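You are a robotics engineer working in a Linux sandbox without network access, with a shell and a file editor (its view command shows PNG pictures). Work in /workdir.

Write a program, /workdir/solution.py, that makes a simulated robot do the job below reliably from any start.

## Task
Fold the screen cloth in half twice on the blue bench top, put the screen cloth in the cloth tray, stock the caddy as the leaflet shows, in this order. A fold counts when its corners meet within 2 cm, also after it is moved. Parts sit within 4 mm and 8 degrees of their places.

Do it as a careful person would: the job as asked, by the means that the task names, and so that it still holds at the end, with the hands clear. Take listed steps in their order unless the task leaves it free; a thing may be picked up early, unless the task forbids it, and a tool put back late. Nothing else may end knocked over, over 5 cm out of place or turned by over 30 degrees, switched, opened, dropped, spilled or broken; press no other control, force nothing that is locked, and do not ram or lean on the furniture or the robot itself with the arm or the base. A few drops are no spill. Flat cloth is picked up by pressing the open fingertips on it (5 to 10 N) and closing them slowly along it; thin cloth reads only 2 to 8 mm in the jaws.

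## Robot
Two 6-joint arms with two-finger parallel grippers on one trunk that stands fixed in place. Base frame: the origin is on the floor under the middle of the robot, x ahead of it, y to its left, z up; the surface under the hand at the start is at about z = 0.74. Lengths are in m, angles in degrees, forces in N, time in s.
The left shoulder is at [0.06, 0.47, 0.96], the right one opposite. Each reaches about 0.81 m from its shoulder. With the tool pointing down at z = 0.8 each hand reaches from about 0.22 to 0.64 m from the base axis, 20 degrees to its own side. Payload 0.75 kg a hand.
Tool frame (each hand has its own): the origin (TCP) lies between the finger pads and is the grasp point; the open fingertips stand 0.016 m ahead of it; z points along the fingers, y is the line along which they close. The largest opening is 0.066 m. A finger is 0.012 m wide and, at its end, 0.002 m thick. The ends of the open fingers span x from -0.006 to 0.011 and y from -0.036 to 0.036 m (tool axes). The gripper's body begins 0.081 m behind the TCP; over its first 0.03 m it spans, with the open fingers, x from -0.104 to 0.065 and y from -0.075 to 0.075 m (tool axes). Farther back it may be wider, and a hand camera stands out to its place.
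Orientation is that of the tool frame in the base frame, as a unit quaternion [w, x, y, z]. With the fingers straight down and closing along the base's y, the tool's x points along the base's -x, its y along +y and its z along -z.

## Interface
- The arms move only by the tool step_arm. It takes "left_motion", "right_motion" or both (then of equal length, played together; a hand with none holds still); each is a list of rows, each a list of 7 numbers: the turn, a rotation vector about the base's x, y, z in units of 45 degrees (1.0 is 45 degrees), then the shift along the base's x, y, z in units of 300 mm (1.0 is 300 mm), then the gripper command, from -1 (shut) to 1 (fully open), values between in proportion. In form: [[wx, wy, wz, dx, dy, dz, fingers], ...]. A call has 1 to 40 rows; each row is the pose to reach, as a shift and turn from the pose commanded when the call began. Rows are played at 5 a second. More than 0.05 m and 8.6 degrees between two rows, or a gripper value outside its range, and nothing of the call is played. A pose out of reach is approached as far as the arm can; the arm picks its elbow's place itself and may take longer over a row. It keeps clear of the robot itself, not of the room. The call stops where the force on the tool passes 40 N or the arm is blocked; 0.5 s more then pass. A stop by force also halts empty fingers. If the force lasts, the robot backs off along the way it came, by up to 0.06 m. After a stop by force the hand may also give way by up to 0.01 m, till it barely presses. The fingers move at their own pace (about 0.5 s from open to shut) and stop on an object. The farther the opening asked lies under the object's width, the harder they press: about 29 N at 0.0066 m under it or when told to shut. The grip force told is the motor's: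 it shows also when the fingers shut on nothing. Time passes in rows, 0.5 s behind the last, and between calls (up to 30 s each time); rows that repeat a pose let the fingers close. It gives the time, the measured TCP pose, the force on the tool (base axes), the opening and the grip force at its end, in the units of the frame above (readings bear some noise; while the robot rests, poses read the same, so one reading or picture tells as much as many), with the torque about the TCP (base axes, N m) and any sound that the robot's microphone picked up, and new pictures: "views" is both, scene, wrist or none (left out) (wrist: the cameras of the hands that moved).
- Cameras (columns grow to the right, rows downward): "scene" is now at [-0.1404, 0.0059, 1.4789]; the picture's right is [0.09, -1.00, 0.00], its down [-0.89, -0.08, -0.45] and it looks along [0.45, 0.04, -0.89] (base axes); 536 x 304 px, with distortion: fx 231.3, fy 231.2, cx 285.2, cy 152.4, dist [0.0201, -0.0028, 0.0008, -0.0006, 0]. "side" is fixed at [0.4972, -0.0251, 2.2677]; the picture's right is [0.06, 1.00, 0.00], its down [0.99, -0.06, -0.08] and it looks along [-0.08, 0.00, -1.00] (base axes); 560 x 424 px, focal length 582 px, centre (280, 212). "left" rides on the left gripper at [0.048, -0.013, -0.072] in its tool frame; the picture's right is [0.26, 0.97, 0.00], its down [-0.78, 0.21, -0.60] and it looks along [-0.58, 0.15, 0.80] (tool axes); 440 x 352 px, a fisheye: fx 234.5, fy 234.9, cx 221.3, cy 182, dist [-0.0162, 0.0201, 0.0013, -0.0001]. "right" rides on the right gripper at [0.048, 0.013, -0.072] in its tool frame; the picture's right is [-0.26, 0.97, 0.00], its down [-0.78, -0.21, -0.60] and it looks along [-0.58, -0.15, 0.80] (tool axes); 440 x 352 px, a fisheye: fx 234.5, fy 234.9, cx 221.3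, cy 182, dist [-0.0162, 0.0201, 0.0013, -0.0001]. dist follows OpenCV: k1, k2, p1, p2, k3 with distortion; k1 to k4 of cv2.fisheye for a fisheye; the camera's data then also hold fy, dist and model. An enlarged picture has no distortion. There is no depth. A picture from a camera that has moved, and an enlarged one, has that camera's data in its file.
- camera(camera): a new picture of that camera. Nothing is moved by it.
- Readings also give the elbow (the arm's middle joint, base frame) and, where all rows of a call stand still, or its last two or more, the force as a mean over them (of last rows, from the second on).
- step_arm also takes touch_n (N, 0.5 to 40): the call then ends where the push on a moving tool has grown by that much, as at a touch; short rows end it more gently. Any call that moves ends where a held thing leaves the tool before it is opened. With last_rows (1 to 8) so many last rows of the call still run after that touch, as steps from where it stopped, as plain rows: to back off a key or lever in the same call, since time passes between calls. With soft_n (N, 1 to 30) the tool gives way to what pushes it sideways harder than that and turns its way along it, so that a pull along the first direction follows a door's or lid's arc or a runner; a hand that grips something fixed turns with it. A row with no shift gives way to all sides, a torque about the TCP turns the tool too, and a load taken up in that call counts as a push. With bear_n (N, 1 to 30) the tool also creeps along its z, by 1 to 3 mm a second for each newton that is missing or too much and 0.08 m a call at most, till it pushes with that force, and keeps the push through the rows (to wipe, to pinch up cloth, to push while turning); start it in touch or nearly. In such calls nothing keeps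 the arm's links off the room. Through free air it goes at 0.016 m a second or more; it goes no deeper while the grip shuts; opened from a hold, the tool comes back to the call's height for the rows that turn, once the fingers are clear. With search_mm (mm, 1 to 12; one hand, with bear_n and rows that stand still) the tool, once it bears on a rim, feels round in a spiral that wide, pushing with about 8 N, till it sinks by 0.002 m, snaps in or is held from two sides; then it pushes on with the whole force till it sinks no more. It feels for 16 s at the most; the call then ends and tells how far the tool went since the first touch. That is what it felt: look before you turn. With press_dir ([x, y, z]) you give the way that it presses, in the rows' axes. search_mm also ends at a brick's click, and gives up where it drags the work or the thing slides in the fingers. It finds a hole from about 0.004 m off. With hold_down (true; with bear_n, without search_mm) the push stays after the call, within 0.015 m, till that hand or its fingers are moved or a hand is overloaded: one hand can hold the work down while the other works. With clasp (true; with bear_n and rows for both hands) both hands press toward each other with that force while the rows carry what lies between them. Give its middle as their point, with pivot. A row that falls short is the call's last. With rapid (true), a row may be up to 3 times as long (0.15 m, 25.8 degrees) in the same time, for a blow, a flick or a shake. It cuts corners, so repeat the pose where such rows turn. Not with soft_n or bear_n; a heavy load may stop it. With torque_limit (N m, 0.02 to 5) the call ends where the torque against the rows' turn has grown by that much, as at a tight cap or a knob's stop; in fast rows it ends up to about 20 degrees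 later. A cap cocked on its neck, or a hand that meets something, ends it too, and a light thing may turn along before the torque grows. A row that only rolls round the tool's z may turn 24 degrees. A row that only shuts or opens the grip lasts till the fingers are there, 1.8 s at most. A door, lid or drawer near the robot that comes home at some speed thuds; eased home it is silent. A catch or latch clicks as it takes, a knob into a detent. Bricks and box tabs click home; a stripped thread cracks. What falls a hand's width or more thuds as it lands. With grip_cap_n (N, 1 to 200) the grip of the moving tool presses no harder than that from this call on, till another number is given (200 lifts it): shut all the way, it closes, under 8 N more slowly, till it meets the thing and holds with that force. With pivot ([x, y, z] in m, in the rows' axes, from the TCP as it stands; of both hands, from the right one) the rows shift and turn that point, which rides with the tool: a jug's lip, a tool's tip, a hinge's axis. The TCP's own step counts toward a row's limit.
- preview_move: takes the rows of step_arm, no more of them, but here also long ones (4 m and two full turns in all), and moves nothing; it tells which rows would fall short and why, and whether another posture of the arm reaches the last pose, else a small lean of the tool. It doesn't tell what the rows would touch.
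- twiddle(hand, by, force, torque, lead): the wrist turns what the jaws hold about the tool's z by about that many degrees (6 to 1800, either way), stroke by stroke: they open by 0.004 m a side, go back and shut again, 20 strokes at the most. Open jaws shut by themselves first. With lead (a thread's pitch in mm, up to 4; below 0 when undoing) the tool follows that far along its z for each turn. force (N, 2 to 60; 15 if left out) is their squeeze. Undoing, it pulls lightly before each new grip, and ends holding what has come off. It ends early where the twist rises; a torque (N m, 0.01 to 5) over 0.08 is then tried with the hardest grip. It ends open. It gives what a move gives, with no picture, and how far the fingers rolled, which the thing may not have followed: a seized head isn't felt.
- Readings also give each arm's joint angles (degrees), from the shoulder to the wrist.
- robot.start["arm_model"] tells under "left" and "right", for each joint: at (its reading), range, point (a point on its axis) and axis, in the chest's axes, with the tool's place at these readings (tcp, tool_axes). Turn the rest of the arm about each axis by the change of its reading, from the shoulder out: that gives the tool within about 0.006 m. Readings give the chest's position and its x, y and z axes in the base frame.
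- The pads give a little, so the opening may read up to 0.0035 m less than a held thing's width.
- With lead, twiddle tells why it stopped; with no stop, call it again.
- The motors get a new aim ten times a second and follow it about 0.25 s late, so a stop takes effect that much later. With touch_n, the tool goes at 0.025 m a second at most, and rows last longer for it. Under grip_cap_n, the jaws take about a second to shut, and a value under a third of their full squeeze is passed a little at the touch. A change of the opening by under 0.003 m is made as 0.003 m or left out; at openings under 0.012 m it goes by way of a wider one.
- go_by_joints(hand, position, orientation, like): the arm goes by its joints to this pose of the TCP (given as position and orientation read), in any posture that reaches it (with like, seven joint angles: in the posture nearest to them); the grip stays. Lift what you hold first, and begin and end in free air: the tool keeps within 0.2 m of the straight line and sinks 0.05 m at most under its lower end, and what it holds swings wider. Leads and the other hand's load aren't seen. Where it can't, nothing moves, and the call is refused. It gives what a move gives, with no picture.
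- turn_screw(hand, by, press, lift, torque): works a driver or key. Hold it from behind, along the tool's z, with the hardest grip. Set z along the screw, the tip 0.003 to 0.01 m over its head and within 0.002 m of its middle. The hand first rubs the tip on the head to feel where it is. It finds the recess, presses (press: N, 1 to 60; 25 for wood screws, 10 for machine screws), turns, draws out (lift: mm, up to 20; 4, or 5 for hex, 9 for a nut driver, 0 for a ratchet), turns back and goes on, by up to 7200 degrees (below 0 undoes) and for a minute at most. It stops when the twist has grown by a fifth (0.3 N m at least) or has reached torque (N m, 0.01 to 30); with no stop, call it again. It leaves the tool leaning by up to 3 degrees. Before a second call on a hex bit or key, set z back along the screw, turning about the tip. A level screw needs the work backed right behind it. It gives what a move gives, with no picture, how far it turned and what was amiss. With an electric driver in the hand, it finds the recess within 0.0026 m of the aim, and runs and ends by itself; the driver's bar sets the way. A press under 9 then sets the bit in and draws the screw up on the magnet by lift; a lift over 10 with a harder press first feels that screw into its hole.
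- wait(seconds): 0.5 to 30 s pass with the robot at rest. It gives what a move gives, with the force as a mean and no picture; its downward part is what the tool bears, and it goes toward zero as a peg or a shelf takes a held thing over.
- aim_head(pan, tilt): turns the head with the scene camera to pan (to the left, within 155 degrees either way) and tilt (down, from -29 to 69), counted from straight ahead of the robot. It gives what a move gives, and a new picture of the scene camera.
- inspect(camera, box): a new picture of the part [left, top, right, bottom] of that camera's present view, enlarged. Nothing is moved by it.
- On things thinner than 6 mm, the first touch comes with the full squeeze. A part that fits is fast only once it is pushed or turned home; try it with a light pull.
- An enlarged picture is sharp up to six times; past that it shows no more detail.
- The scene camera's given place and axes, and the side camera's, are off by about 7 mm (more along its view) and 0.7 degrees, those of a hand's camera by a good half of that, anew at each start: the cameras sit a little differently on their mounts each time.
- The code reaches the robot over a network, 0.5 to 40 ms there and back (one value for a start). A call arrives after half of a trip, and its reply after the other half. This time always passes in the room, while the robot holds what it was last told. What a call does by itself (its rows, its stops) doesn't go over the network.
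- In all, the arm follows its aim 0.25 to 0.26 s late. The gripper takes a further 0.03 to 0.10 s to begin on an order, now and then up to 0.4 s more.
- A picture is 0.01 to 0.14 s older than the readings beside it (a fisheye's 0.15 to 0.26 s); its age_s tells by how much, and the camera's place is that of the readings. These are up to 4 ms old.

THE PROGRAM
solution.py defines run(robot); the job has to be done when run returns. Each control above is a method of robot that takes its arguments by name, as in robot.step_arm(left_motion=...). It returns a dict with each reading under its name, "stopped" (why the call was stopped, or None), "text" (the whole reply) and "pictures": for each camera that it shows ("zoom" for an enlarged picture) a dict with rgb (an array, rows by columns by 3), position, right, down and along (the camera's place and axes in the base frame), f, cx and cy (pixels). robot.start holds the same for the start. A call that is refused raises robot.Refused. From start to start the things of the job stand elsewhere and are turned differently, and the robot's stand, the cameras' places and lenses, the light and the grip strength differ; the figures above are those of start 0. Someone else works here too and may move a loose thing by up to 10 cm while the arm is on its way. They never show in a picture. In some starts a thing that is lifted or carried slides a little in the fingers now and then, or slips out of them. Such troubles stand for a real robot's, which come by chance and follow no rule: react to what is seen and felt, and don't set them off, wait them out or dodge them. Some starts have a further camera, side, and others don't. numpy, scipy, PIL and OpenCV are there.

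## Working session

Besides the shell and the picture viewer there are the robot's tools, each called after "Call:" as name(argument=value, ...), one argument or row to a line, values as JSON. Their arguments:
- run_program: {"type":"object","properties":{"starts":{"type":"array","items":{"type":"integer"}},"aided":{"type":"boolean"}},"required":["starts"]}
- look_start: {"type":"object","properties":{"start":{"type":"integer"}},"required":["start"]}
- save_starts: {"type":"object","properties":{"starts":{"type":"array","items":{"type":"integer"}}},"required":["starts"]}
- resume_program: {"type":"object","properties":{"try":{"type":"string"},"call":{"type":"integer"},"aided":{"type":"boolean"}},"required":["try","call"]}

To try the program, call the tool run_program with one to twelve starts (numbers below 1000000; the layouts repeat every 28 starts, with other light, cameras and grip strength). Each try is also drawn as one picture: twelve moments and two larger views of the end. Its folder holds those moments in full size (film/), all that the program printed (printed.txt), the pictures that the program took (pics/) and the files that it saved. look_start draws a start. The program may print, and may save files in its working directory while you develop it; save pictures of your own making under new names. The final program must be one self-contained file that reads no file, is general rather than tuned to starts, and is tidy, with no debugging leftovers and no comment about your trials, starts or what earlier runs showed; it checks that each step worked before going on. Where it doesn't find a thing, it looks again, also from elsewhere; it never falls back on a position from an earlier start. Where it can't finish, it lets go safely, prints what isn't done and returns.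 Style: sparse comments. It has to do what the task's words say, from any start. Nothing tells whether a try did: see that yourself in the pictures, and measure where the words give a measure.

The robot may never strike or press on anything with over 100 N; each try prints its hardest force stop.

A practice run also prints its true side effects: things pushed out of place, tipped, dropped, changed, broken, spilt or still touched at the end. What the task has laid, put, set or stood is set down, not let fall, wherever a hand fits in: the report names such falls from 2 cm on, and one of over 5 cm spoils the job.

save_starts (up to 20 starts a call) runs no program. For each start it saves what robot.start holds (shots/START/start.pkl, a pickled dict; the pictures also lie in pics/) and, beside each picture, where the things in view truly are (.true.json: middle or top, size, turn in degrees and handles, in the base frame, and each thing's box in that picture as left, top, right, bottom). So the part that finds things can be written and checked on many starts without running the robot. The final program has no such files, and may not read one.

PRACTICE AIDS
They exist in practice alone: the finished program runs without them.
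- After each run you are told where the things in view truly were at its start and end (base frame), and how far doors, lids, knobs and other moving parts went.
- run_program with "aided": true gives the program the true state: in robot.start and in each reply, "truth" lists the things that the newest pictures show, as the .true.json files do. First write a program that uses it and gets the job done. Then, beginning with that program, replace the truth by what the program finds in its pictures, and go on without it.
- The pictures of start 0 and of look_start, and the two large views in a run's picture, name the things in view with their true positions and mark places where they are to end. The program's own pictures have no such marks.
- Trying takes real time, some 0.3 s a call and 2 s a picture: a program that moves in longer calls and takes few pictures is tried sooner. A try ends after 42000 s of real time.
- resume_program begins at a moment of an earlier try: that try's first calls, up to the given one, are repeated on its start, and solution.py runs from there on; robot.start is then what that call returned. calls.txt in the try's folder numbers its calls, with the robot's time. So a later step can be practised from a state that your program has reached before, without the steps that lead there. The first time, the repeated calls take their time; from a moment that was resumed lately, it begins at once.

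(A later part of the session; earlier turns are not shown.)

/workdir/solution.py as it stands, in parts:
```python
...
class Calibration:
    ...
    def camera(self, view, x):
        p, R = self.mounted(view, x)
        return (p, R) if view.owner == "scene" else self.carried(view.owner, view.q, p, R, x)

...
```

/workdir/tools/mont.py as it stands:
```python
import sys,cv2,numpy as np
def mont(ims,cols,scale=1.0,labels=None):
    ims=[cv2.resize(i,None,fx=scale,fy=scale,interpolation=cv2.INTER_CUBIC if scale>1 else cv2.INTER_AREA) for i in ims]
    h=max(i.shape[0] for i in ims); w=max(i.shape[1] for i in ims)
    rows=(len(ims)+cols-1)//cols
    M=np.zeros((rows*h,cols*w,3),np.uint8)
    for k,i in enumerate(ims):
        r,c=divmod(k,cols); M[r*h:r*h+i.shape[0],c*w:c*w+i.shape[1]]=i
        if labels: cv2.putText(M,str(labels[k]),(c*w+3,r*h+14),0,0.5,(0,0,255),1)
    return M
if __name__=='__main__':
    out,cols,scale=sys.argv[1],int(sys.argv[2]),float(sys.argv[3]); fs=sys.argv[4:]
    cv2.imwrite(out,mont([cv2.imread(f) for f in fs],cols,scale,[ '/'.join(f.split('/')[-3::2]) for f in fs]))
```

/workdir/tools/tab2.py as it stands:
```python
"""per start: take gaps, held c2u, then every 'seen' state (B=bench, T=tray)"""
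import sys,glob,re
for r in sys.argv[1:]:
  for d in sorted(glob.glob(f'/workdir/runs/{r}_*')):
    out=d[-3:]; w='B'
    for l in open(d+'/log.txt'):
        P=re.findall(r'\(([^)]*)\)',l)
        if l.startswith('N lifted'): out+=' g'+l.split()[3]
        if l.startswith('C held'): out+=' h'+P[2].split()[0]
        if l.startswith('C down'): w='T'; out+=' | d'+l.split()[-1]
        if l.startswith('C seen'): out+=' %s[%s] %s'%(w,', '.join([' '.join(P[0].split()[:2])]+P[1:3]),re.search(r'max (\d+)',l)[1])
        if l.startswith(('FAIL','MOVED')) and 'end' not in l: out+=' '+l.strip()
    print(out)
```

View /workdir/runs/252_start498/film.png

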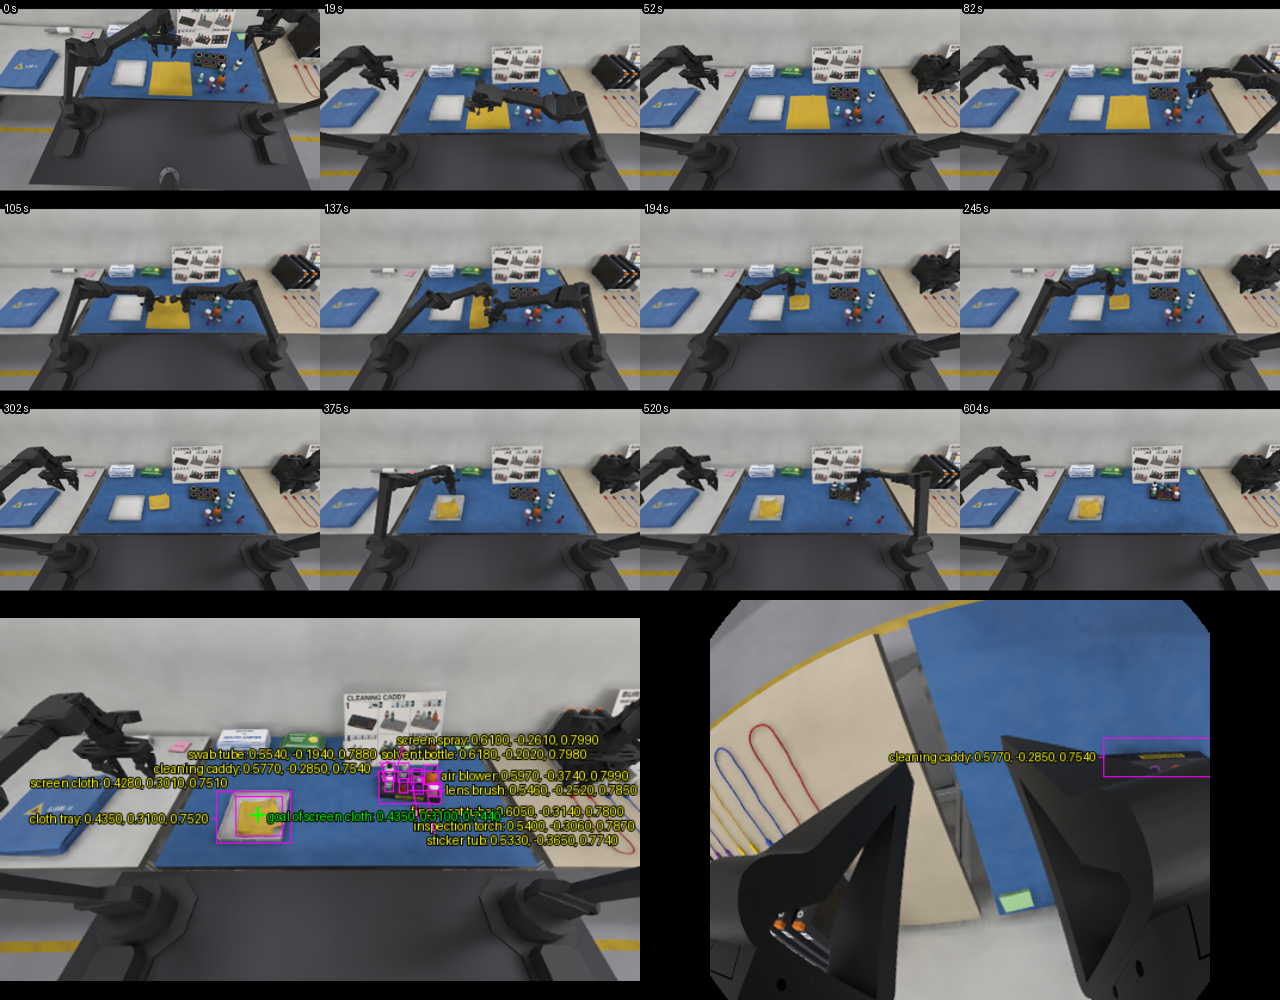

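```bash
cd /workdir && cat tools/mk.sh; ls src exp | tr '\n' ' '; echo; cat src/z*.py 2>/dev/null; cat exp/e79.py; cat tools/arg2.sh; cat tools/cor.py
```

```text
#!/bin/sh
cd /workdir; cat src/[a-g]_*.py exp/dbg.py exp/h1.py "$@" > solution.py; python3 tools/lint.py
exp: arg.py com.py com0.py com1.py com2.py com3.py com4.py com5.py d_cloth.py d_f.py d_g.py d_two.py dbg.py e1.py e10.py e11.py e12.py e13.py e14.py e15.py e16.py e17.py e18.py e19.py e2.py e20.py e21.py e22.py e23.py e24.py e25.py e26.py e27.py e28.py e29.py e3.py e30.py e31.py e32.py e33.py e34.py e35.py e36.py e37.py e38.py e4.py e40.py e41.py e42.py e43.py e44.py e45.py e46.py e47.py e48.py e49.py e5.py e50.py e51.py e52.py e53.py e54.py e55.py e56.py e57.py e58.py e59.py e6.py e60.py e61.py e62.py e63.py e64.py e65.py e66.py e67.py e7.py e70.py e71.py e72.py e73.py e74.py e75.py e76.py e77.py e78.py e79.py e8.py e80.py e9.py h1.py lib.py p1.py p2.py p3.py p4.py tru.py  src: a_base.py b_rig.py c_room.py c_see.py c_things.py d_bench.py e_parts.py f_cloth.py g_run.py 
FROM={476:'241',474:'241',358:'226',460:'226'}.get(START,'238')
def run(robot):
    overhang=restore(robot,'packet')[-1]
    rig,bench,frame=restore(robot,'tray')
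    try: even_up(rig, frame, TRAY_FLOOR, np.array([0.074, 0.068]), 0.6 * overhang)
    except Failed as e: note("FAILED",e)
#!/bin/sh
cd /workdir; echo "A=dict($2)" > exp/arg.py; tools/mk.sh exp/arg.py exp/$1.py
"""corrector table"""
import sys,re,glob,numpy as np
P=lambda l:np.array([[int(x) for x in p.split()] for p in re.findall(r'\(([^)]*)\)',l)])
B=lambda l:[np.array([float(x) for x in p.split()]) for p in re.findall(r'\[([^]]*)\]',l)]
for r in sys.argv[1:]:
  for d in sorted(glob.glob(f'/workdir/runs/{r}_*')):
    L=[l for l in open(d+'/log.txt') if l.startswith('C ')]
    for i,l in enumerate(L):
        if l.startswith('C pinched'):
            s=[x for x in L[:i] if x.startswith('C seen')][-1]; k=[x for x in L[i:i+4] if x.startswith('C slid')][-1]; dr=[x for x in L[i:] if x.startswith('C drawn')]; e=[x for x in L[i:] if x.startswith('C seen')]
            if not e: continue
            rim=B(s)[0]; oh=float(s.split()[-2]); g=rim[0]-0.7*oh; b,n=B(k)[0][[0,-1]]; c3=P(k)[3]
            f=lambda l:'%s %s %s'%(tuple(P(l)[1].tolist()),tuple(P(l)[2].tolist()),re.search(r'max (\d+)',l)[1])
            print(r,d[-3:],'T' if c3[2] else 'B',f(s),'g',l.split()[-1],'c1',P(k)[1][0],'slid',(c3-P(s)[3])[:2],'rel %.0f abs %.0f'%(g+n-b-c3[0],g+n-c3[0]),'->',tuple(P(dr[0])[2].tolist()),'->',f(e[0]))
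```

```bash
cd /workdir && P=runs/252_start498/pics; python3 tools/mont.py v/a.png 4 0.75 $P/096_zoom.png $P/098_left.png $P/103_left.png $P/113_left.png $P/115_left.png $P/122_right.png $P/137_left.png $P/148_left.png $P/156_left.png $P/166_left.png $P/174_left.png $P/205_left.png; python3 -c "
import cv2;print(cv2.imread('v/a.png').shape)"; P=runs/252_start504/pics; python3 tools/mont.py v/b.png 4 0.75 $P/092_left.png $P/111_left.png $P/134_left.png $P/143_left.png $P/152_left.png $P/162_left.png $P/170_left.png $P/196_left.png $P/205_left.png $P/214_left.png $P/224_left.png $P/231_left.png; cat exp/dbg.py exp/h1.py
```

```text
(792, 1608, 3)
import os,time,pickle
np.set_printoptions(precision=4,suppress=True,linewidth=200)
_LOG=open('log.txt','w',buffering=1)
def log(*a): print(*a,file=_LOG)
START=int(os.getcwd().split('start')[-1].split('_')[0]); K=START//28
class Spy:
    def __init__(s,rb): s.rb=rb; s.start=rb.start; s.Refused=rb.Refused; s.T={t['name']:t for t in rb.start.get('truth',[])}; s.T0=dict(s.T); s.n=0
    def __getattr__(s,n):
        def f(**k):
            r=getattr(s.rb,n)(**k); s.n+=1
            for t in r.get('truth',[]) or []:
                o=s.T.get(t['name']); key='centre' if 'centre' in t else 'top'
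                if o and key in t and t['name']!='screen cloth' and abs(o[key][2]-t[key][2])<0.002 and abs(t[key][2]-s.T0.get(t['name'],o)[key][2])<0.002 and np.hypot(*(np.array(o[key])-t[key])[:2])>0.008: log('MOVED call',s.n,t['name'],o[key],t[key])
                if o and t['name']=='screen cloth' and min(o['lies_open'],t['lies_open'])>0.95 and np.hypot(*(np.array(o[key])-t[key])[:2])>0.008: log('MOVED call',s.n,t['name'],o[key],t[key])
                s.T[t['name']]=t
            if r.get('stopped'): log('STOP call',s.n,r['stopped'])
            elif n=='step_arm' and any(w in r['text'] for w in('short','reach','could not','limit')): log('SHORT call',s.n,[l[max(0,max(l.find(w) for w in('short','reach','limit'))-100):][:200] for l in r['text'].split('\n') if any(w in l for w in('short','reach','could not','limit'))][0][-200:])
            return r
        return f
def st(rig,tag,*hs):
    for h in hs or HANDS: log(tag,'#',rig.robot.n,h,rig.pose(h).round(3),'gap',rig.gap(h),'F',rig.reading[h+'_force'],rig.reading[h+'_grip_force'])
def tc(rig): return np.array(rig.robot.T['screen cloth']['own_corners'])

RIG=[None]; KEEP={}; NK=[0]
def keep(tag,v,**k):
    cv2.imwrite('s_%s.png'%tag,v.rgb[...,::-1].astype(np.uint8)); d=dict(v.__dict__); d['rgb']=v.rgb.astype(np.uint8); d['likeness']={}
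    pickle.dump(dict(view=d,truth=dict(RIG[0].robot.T),**k),open('k_%s.pkl'%tag,'wb'))
_w=Rig.wrist; _z=Rig.zoom
def _wr(self,h,box=None):
    v=_w(self,h,box); keep('%03d%s'%(self.robot.n,h[0]),v); return v
def _zo(self,p):
    v=_z(self,p); keep('%03dz'%self.robot.n,v); return v
Rig.wrist=_wr; Rig.zoom=_zo
mm=lambda a:' '.join('(%s)'%' '.join('%.0f'%(1000*v) for v in r) for r in a)
SC=[None]
def world(rig):
    """truth -> calibrated frame, by the spread cloth"""
    v,T=SC[0]; C=corners_in(rig,v); C=np.array([C[norm(C-t).argmin()] for t in T]); ang,sh=rigid_fit(T,C)
    return lambda xy: spun(np.array(xy)[...,:2],ang)+sh
_sc=see_cloth
def see_cloth(rig):
    v=_sc(rig)
    if rig.robot.T['screen cloth']['lies_open']>0.95 or SC[0] is None: SC[0]=v,tc(rig)[:,:2]
    return v
def fmt(a): return ' '.join('%.1f'%x if isinstance(x,float) else str(np.round(x,1)) if isinstance(x,np.ndarray) else str(x) for x in a)
def true_off(rig,p):
    t=rig.robot.T[p.name]; C=rig.robot.T['cleaning caddy']; return 'true %s z%.0f t%d'%(((t['centre'][:2]-spun(p.hole,C['yaw'])-C['centre'][:2])*1000).round(1),(t['foot_top_z'][0]-CADDY_TOP)*1000,t['tilt'])
def note(tag,*a):
    rig=RIG[0]; T=rig.robot.T; n='#%d'%rig.robot.n
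    if tag=='tray': t=a[0].tray; log('N tray',n,t and ((t.origin-world(rig)(T['cloth tray inside']['top']))*1000).round(),a[0].edge)
    elif tag=='parts':
        to=world(rig); log('N parts',n,'caddy %.2f'%a[1],((a[0].caddy[:2]-to(T['cleaning caddy']['centre']))*1000).round(),' '.join('%.2f/%.0f'%(e,1000*norm(xy[:2]-to(T[p.name]['centre']))) for p,(xy,e) in a[2].items()))
    elif tag=='cloth':
        f=a[0]; rig.zoom(around(f.xy(0.0),0.2)); t=T['screen cloth']; Q=tc(rig)[[3,0,1,2]]; L=np.c_[f.local(world(rig)(Q)),Q[:,2]-0.741]
        ex=[(np.array([np.nan if y is None else y for y in x])*1000) if isinstance(x,(list,np.ndarray)) else x for x in a[2:]]
        if a[1] in('f1','take','far'): txt=mm([L[1]-L[0],L[2]-L[3]])+' c3,c2 '+mm(L[[0,3],:2])
        else: txt=mm(L[1:]-L[0])+' max %.0f top %.0f c3 '%(1000*norm(Q[:,None]-Q).max(),t['top_z']*1000-740)+mm(L[:1])
        log('C',a[1],n,txt,fmt(ex))
    elif tag=='hang':
        f=a[0]; rig.zoom(around(f.xy(0.0),0.2)); Q=tc(rig)[[3,0,1,2]]; log('N hang',n,mm(np.c_[f.local(world(rig)(Q)),Q[:,2]-0.741]))
    elif tag=='save': save(*a)
    elif tag=='look': rig.wrist(a[0])
    elif tag=='FAILED': log('FAILED',n,*a)
    elif a and isinstance(a[0],Part): log('P',tag,n,fmt([('%.2f'%x if isinstance(x,float) else x) for x in a[1:]]),true_off(rig,a[0]) if tag in('over','left','trouble','slid','held') else '')
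    else: log('N',tag,n,fmt(a))
_run=run
BN=[None]; _bi=Bench.__init__
def _binit(self,rig): _bi(self,rig); BN[0]=self
Bench.__init__=_binit
_ri=Rig.__init__
def _init(self,robot): _ri(self,robot); RIG[0]=self
Rig.__init__=_init
def run(robot):
    _run(Spy(robot)); rig=RIG[0]; rig.aim_head(0,50); rig.zoom(area((0.2,-0.6),(0.7,0.6))); T=rig.robot.T; Q=tc(rig); tr=T['cloth tray inside']['top']
    log('R cloth max %.0f xy %.0f off %s'%(1000*norm(Q[:,None]-Q).max(),1000*norm((Q[:,None]-Q)[...,:2]).max(),mm([np.array(T['screen cloth']['centre'])-tr])),'| parts',*['ok' if norm(T[p.name]['centre'][:2]-spun(p.hole,T['cleaning caddy']['yaw'])-T['cleaning caddy']['centre'][:2])<0.004 and T[p.name]['tilt']<8 and abs(T[p.name]['foot_top_z'][0]-0.745)<0.003 else true_off(rig,p) for p in PARTS])
def plain(o):
    if isinstance(o,Part): return ('Part',o.name)
    if isinstance(o,(View,Frame,Arm)): return (type(o).__name__,{k:({} if k=='likeness' else v) for k,v in o.__dict__.items()})
    return ('raw',o)
def unplain(o):
    if o[0]=='Part': return [p for p in PARTS if p.name==o[1]][0]
    if o[0]=='raw': return o[1]
    x=globals()[o[0]].__new__(globals()[o[0]]); x.__dict__.update(o[1]); return x
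def save(tag,b,*more):
    rig=RIG[0]; b=b or BN[0]; rig.grip({'left':rig.arms['left'].order}); log('SAVE',tag,rig.robot.n)
    pickle.dump(dict(x=rig.calibration.x,arms={h:plain(a) for h,a in rig.arms.items()},whole=plain(rig.whole),head=rig.head,reading={k:v for k,v in rig.reading.items() if k!='pictures'},T=rig.robot.T,sc=(plain(SC[0][0]),SC[0][1]),
      parts={p.name:f for p,f in b.parts.items()},seated=[p.name for p in b.seated],caddy=b.caddy,tray=plain(b.tray),edge=b.edge,more=[plain(m) for m in more]),open('state_%s.pkl'%tag,'wb'))
def restore(robot,tag):
    import glob
    d=pickle.load(open(sorted(glob.glob('/workdir/runs/%s_start%d/state_%s.pkl'%(globals().get('FROM','*'),START,tag)))[0],'rb')); rig=RIG[0]=Rig.__new__(Rig); rig.robot=Spy(robot); rig.robot.T=d['T']
    rig.arms={h:unplain(a) for h,a in d['arms'].items()}; rig.calibration=Calibration(rig.arms); rig.calibration.x=d['x']; rig.calibration.solve(0); rig.whole=unplain(d['whole']); rig.head=d['head']; rig.reading=d['reading']; SC[0]=unplain(d['sc'][0]),d['sc'][1]
    b=Bench(rig); P={p.name:p for p in PARTS}; b.parts={P[n]:f for n,f in d['parts'].items()}; b.seated=[P[n] for n in d['seated']]; b.caddy=d['caddy']; b.tray=unplain(d['tray']); b.edge=d['edge']
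    return rig,b,*[unplain(m) for m in d['more']]
```

View /workdir/v/a.png

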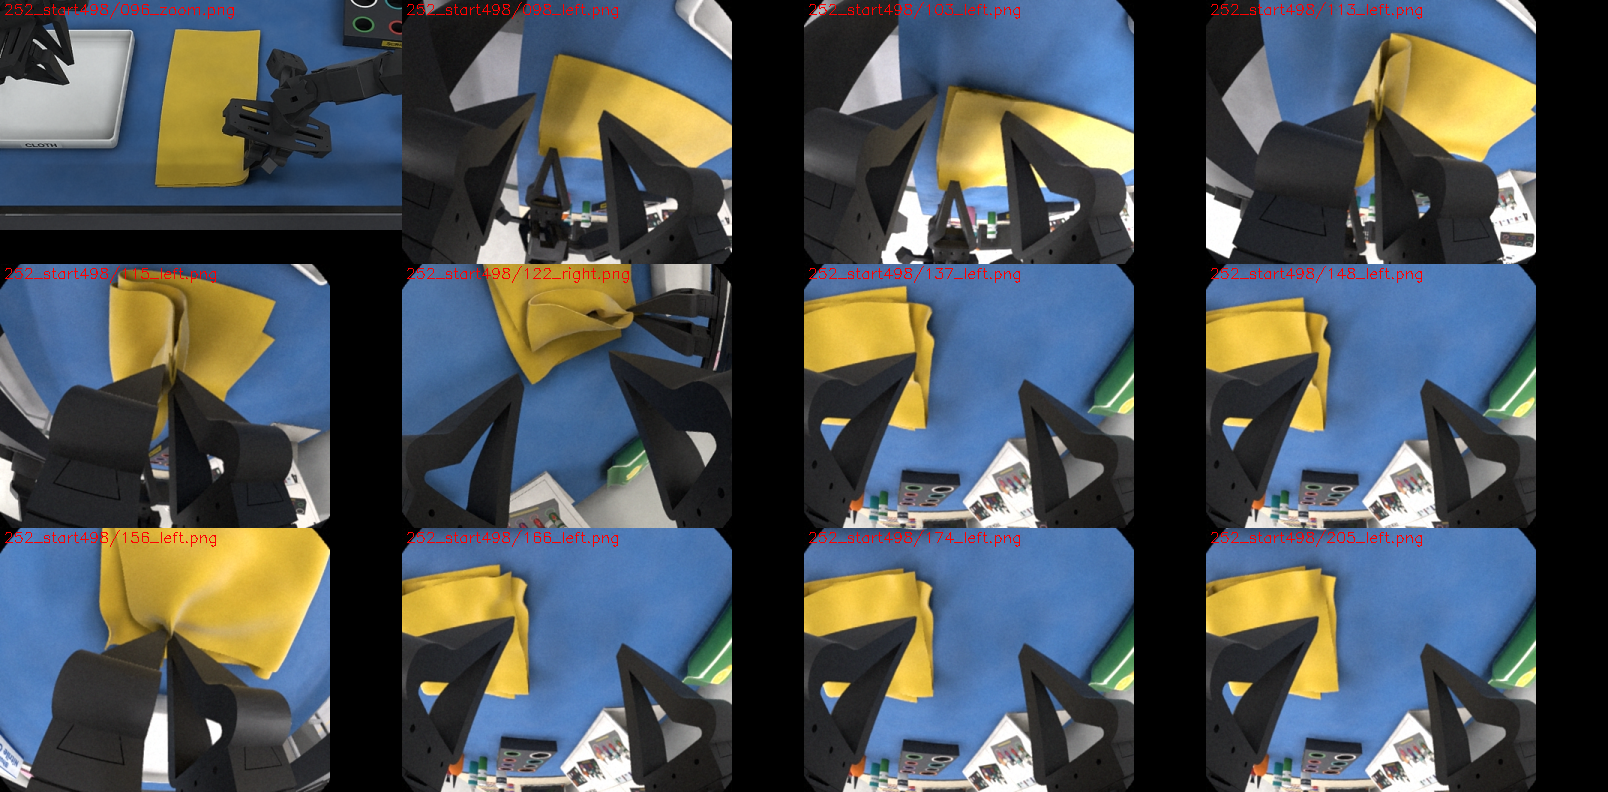

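View /workdir/v/b.png

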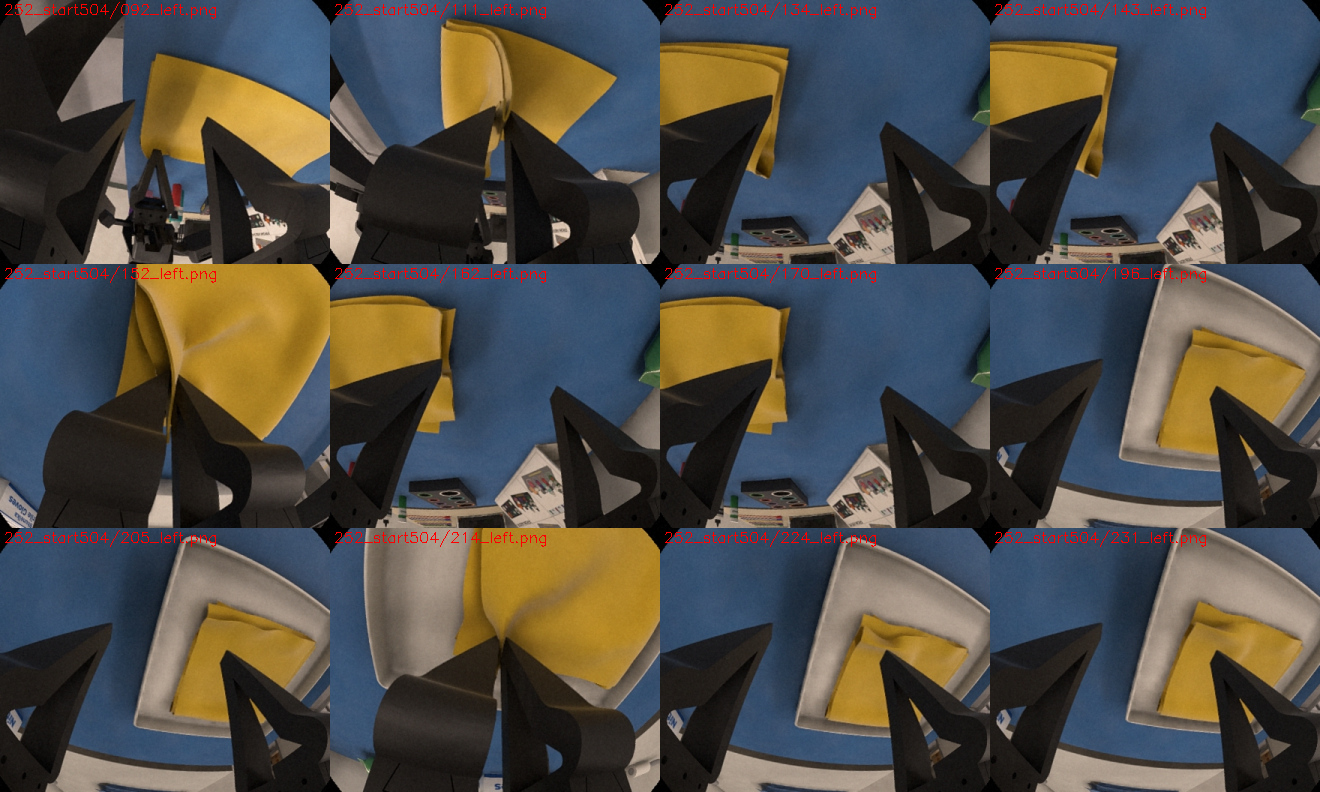

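```bash
cd /workdir && cat > tools/pat.py <<'E'
"""from clean runs: looks (L=see_corners), corrections (D), transfer (T)"""
import sys,glob,re
for r in sys.argv[1:]:
  for d in sorted(glob.glob(f'/workdir/runs/{r}_*')):
    s=''.join(l.split()[3][0] for l in open(d+'/calls.txt'))
    out=[]
    for m in re.finditer(r'(?<=s)ci(?=s)|(?<=sss)cscsc(?=ssssci)|(?<=s)ici(?=s)',s):
        if m.start()<60: continue
        out.append({'ci':'L','cscsc':'D','ici':'T'}[m[0]]+str(m.end()))
    print(d[-3:],' '.join(out))
E
python3 tools/pat.py 251 252; cat > exp/nop.py <<'E'
def run(robot):
    robot.camera(camera="scene")
E
cp exp/nop.py solution.py; python3 tools/cor.py 238 241 226; python3 tools/tab2.py 238 241
```

```text
485 L96 L104 T108 T125 L128 L136
486 L106 L113 T117 T134 L137 L145
487 L93 L101 T105 T122 L125 L133
488 L91 L100 T104 T122 L125 L134 D144 L150 L158
489 L97 L104 T108 T125 L128 L137
490 L122 L131 T135 T152 L155 L164 D175 L181 L193
491 L89 L96 T100 T117 L120 L127
492 L95 L104 T108 T127 L130 L138
493 L93 L103 T107 T124 L127 L135
494 L108 L117 T121 T138 L141 L150
495 L128 L136 T140 T157 L160 L169
496 L96 L104 T108 T125 L128 L137
497 L67 L130 L139 T143 T161 L164 L172
498 L115 L125 D135 L141 L148 D159 L165 L176 T180 T197 L200 L210 D221 L227 L234
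499 L109 L117 T121 T138 L141 L150
500 L87 L95 T99 T116 L119 L128
501 
502 L91 L99 D109 L115 L122 T126 T144 L147 L155 D165 L171 L179
503 L97 L106 T110 T127 L130 L139
504 L111 L119 D130 L136 L143 T147 T164 L167 L176 D187 L193 L200
505 L93 L101 T105 T122 L125 L133 D144 L150 L158
506 L96 L104 T108 T125 L128 L135
507 L98 L107 T111 T128 L131 L140 D151 L157 L167 D178 L184 L192 L195
508 L123 L133 T137 T154 L157 L165
238 459 T (4, 3, 12) (-12, 7, 14) 20 g 2.3 c1 3 slid [-17   2] rel 2 abs 5 -> (-15, 4, 6) -> (4, 4, 12) (-12, 6, 11) 17
238 459 T (4, 4, 12) (-12, 6, 11) 17 g 3.7 c1 -19 slid [-6  5] rel -3 abs 0 -> (-7, 6, 13) -> (1, 3, 4) (-1, -3, 11) 17
238 466 T (1, 11, 11) (-13, 12, 15) 23 g 2.4 c1 2 slid [-13   2] rel -1 abs 3 -> (-9, 8, 13) -> (3, 11, 10) (-10, 12, 10) 19
238 467 T (5, 7, 10) (-10, 11, 14) 20 g 4.1 c1 -11 slid [-7 12] rel 5 abs 8 -> (-11, 0, 19) -> (3, 0, 8) (-9, 2, 8) 12
241 474 B (1, 5, 3) (-13, 1, 8) 20 g 2.9 c1 -17 slid [ 0 -1] rel 4 abs 4 -> (0, 10, 23) -> (9, 11, 3) (-1, 14, 9) 17
241 474 T (4, 16, 2) (-12, 21, 7) 25 g 2.9 c1 -13 slid [-9  4] rel 6 abs 3 -> (-7, 18, 11) -> (4, 20, 0) (-5, 20, 3) 21
241 476 T (8, 3, 3) (-9, 6, 10) 19 g 2.8 c1 -25 slid [10 -5] rel -6 abs -3 -> (-19, 16, 37) -> (-10, 3, 3) (-20, 15, 37) 45
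226 358 T (5, 7, 5) (-10, 8, 15) 20 g 1.5 c1 7 slid [-6 -1] rel -5 abs -2 -> (-11, 15, 16) -> (7, 5, 4) (-10, 15, 15) 23
226 358 T (7, 5, 4) (-10, 15, 15) 23 g 2.7 c1 -15 slid [-10   3] rel 10 abs 2 -> (-2, 16, 15) -> (4, 8, 1) (-2, 17, 4) 18
226 460 T (5, 2, 11) (-9, 3, 15) 18 g 2.4 c1 6 slid [-16   3] rel 3 abs 9 -> (-6, 3, 12) -> (5, 2, 9) (-10, 6, 8) 16
226 463 T (-9, 15, 17) (-18, 10, 14) 27 g 2.4 c1 -8 slid [-2  0] rel -10 abs -2 -> (-24, 20, 6) -> (-8, 16, 17) (-18, 19, 10) 28
226 463 T (-24, 21, 14) (-37, 26, 4) 45 g 2.4 c1 -21 slid [-18   8] rel 7 abs 4 -> (-16, 22, 12) -> (-19, 22, 6) (-17, 24, 8) 31
226 463 T (-19, 22, 6) (-17, 24, 8) 31 g 5.4 c1 -21 slid [-6 10] rel 11 abs 8 -> (-10, 15, 6) -> (-9, 20, 2) (-13, 21, 4) 28
430 g10.5 g8.1 h-29 B[3 7, 12 5 10, 6 0 15] 16 | d3.9 T[2 5, 7 -1 10, -3 -1 15] 15
431 g4.3 h-30 B[2 9, 6 4 12, 1 3 15] 15 | d10.5 T[3 6, 3 2 11, -8 7 15] 18
459 g4.8 h-34 B[-1 11, 4 7 12, -4 4 15] 16 | d10.1 T[1 7, 4 3 12, -12 7 14] 20 T[2 7, 4 4 12, -12 6 11] 17 T[-10 8, 1 3 4, -1 -3 11] 17
460 g3.6 h-30 B[-3 10, 12 4 11, 9 2 11] 19 | d5.4 T[-3 9, -1 9 9, -5 11 9] 15
463 g2.7 h-34 B[1 8, 8 1 4, 5 -2 8] 13 | d9.9 T[2 7, 5 1 4, -7 7 6] 14
466 g4.0 h-33 B[-2 11, 4 9 12, -2 7 15] 17 | d9.6 T[1 9, 1 11 11, -13 12 15] 23 T[1 9, 3 11 10, -10 12 10] 19
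467 g4.4 h-30 B[2 7, 12 6 10, 5 4 14] 17 | d10.1 T[2 6, 5 7 10, -10 11 14] 20 T[-1 4, 3 -0 8, -9 2 8] 12
468 g2.9 h-32 B[3 8, 11 7 3, 5 2 13] 14 | d4.6 T[3 6, 6 5 3, -0 2 12] 12
469 g2.9 h-29 B[3 12, 10 8 3, 1 3 16] 18 | d3.8 T[2 10, 6 4 3, -3 3 16] 17
470 g4.7 h-33 B[1 9, 13 9 9, 11 5 10] 18 | d4.0 T[1 4, 12 5 11, 12 3 12] 17
471 g7.8 h-143 B[3 5, 10 -2 11, -136 -49 15] 154 | d5.9 T[4 3, 4 2 10, -130 -69 15] 152
472 g7.6 h-31 B[2 8, 7 3 10, -0 2 15] 15 | d3.9 T[3 4, 5 1 10, -2 1 15] 15
473 FAILED #56 the cloth is caught under the caddy
474 g1.7 g2.5 h-29 B[5 6, 1 5 3, -13 1 8] 20 B[7 5, 9 11 3, -1 14 9] 17 | d10.6 T[6 4, 4 16 2, -12 21 7] 25 T[5 5, 4 20 0, -5 20 3] 21
475 g6.1 h-32 B[1 10, 12 6 11, 7 4 12] 17 | d3.6 T[-0 11, 13 8 11, 12 7 12] 19 MOVED call 176 solvent bottle [0.352, -0.366, 0.793] [0.356, -0.373, 0.793]
476 g2.8 h-36 B[-4 13, 9 4 3, 1 3 10] 15 | d10.1 T[-1 10, 8 3 3, -9 6 10] 19 T[0 8, -10 3 3, -20 15 37] 45
477 g2.1 g2.6 h-32 B[2 9, -5 11 11, -14 4 6] 17 | d9.8 T[4 6, -1 8 11, -10 3 6] 15
478 g3.0 h-32 B[3 6, 6 3 3, -0 1 15] 15 | d4.2 T[5 3, 7 -1 3, -1 1 14] 14
479 g4.7 h-30 B[3 6, 9 1 12, 4 -5 15] 17 | d3.5 T[4 3, 8 -3 12, -2 -3 15] 16
480 g11.0 g11.0 g10.4 g3.1 h-31 B[5 7, 11 0 7, 4 -6 16] 20 | d3.6 T[4 6, 11 -1 7, 1 1 16] 16
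481 g7.5 h-32 B[2 7, 8 -0 10, 2 -3 15] 16 | d4.9 T[4 4, 12 -3 10, 9 -5 14] 17
482 g4.0 h-29 B[4 12, 7 6 14, 2 -2 14] 20 | d3.6 T[4 9, 7 2 13, -3 3 15] 17
483 g3.6 h-31 B[2 12, 13 9 5, 3 8 11] 17 | d3.4 T[3 10, 13 8 6, 3 14 11] 18
484 g5.7 g3.1 h-34 B[-3 17, 2 10 12, -7 3 7] 17 | d9.9 T[-0 13, 3 8 13, -8 7 8] 16
```

Call:
resume_program(
  try="252_start504",
  call=119,
)

```text
start 504: the program ran to its end; ended at 216 s after 1 calls; force stops 0; side effects: none; picture: runs/253_start504/film.png
truly, at the start (base frame, m): screen cloth middle [0.464, 0.05, 0.741], its own corners [[0.311, 0.196, 0.741], [0.317, -0.102, 0.741], [0.616, -0.091, 0.742], [0.608, 0.198, 0.741]], 100% lying open; blue bench top top [0.585, 0.025, 0.74], turned -90.0 degrees; cloth tray inside top [0.435, 0.36, 0.744], turned -90.0 degrees; cleaning caddy middle [0.556, -0.33, 0.754], turned -74.0 degrees; solvent bottle middle [0.334, -0.441, 0.793], turned -14.0 degrees; screen spray middle [0.368, -0.203, 0.794], turned -9.0 degrees; finger cot tube middle [0.37, -0.274, 0.775], turned 73.0 degrees; air blower middle [0.42, -0.138, 0.794], turned -169.0 degrees; swab tube middle [0.403, -0.399, 0.783], turned 125.0 degrees; lens brush middle [0.353, -0.151, 0.78], turned 36.0 degrees; inspection torch middle [0.256, -0.43, 0.782], turned -157.0 degrees; sticker tub middle [0.292, -0.26, 0.769], turned 70.0 degrees
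truly, at the end (base frame, m): screen cloth middle [0.484, 0.078, 0.745], its own corners [[0.56, 0.147, 0.742], [0.56, 0.142, 0.753], [0.555, 0.133, 0.756], [0.556, 0.139, 0.741]], 26% lying open; blue bench top top [0.585, 0.025, 0.74], turned -90.0 degrees; cloth tray inside top [0.435, 0.36, 0.744], turned -90.0 degrees; cleaning caddy middle [0.556, -0.33, 0.754], turned -74.0 degrees; solvent bottle middle [0.334, -0.441, 0.793], turned -14.0 degrees; screen spray middle [0.368, -0.203, 0.794], turned -9.0 degrees; finger cot tube middle [0.37, -0.274, 0.775], turned 73.0 degrees; air blower middle [0.322, -0.348, 0.794], turned 173.0 degrees; swab tube middle [0.403, -0.399, 0.783], turned 125.0 degrees; lens brush middle [0.353, -0.151, 0.78], turned 36.0 degrees; inspection torch middle [0.256, -0.43, 0.782], turned -157.0 degrees; sticker tub middle [0.292, -0.26, 0.769], turned 70.0 degrees; cloth tray middle [0.435, 0.36, 0.752], turned -90.0 degrees; pack of surface wipes middle [0.855, 0.225, 0.766], turned -93.0 degrees; red lead middle [0.392, -0.915, 0.742]
```

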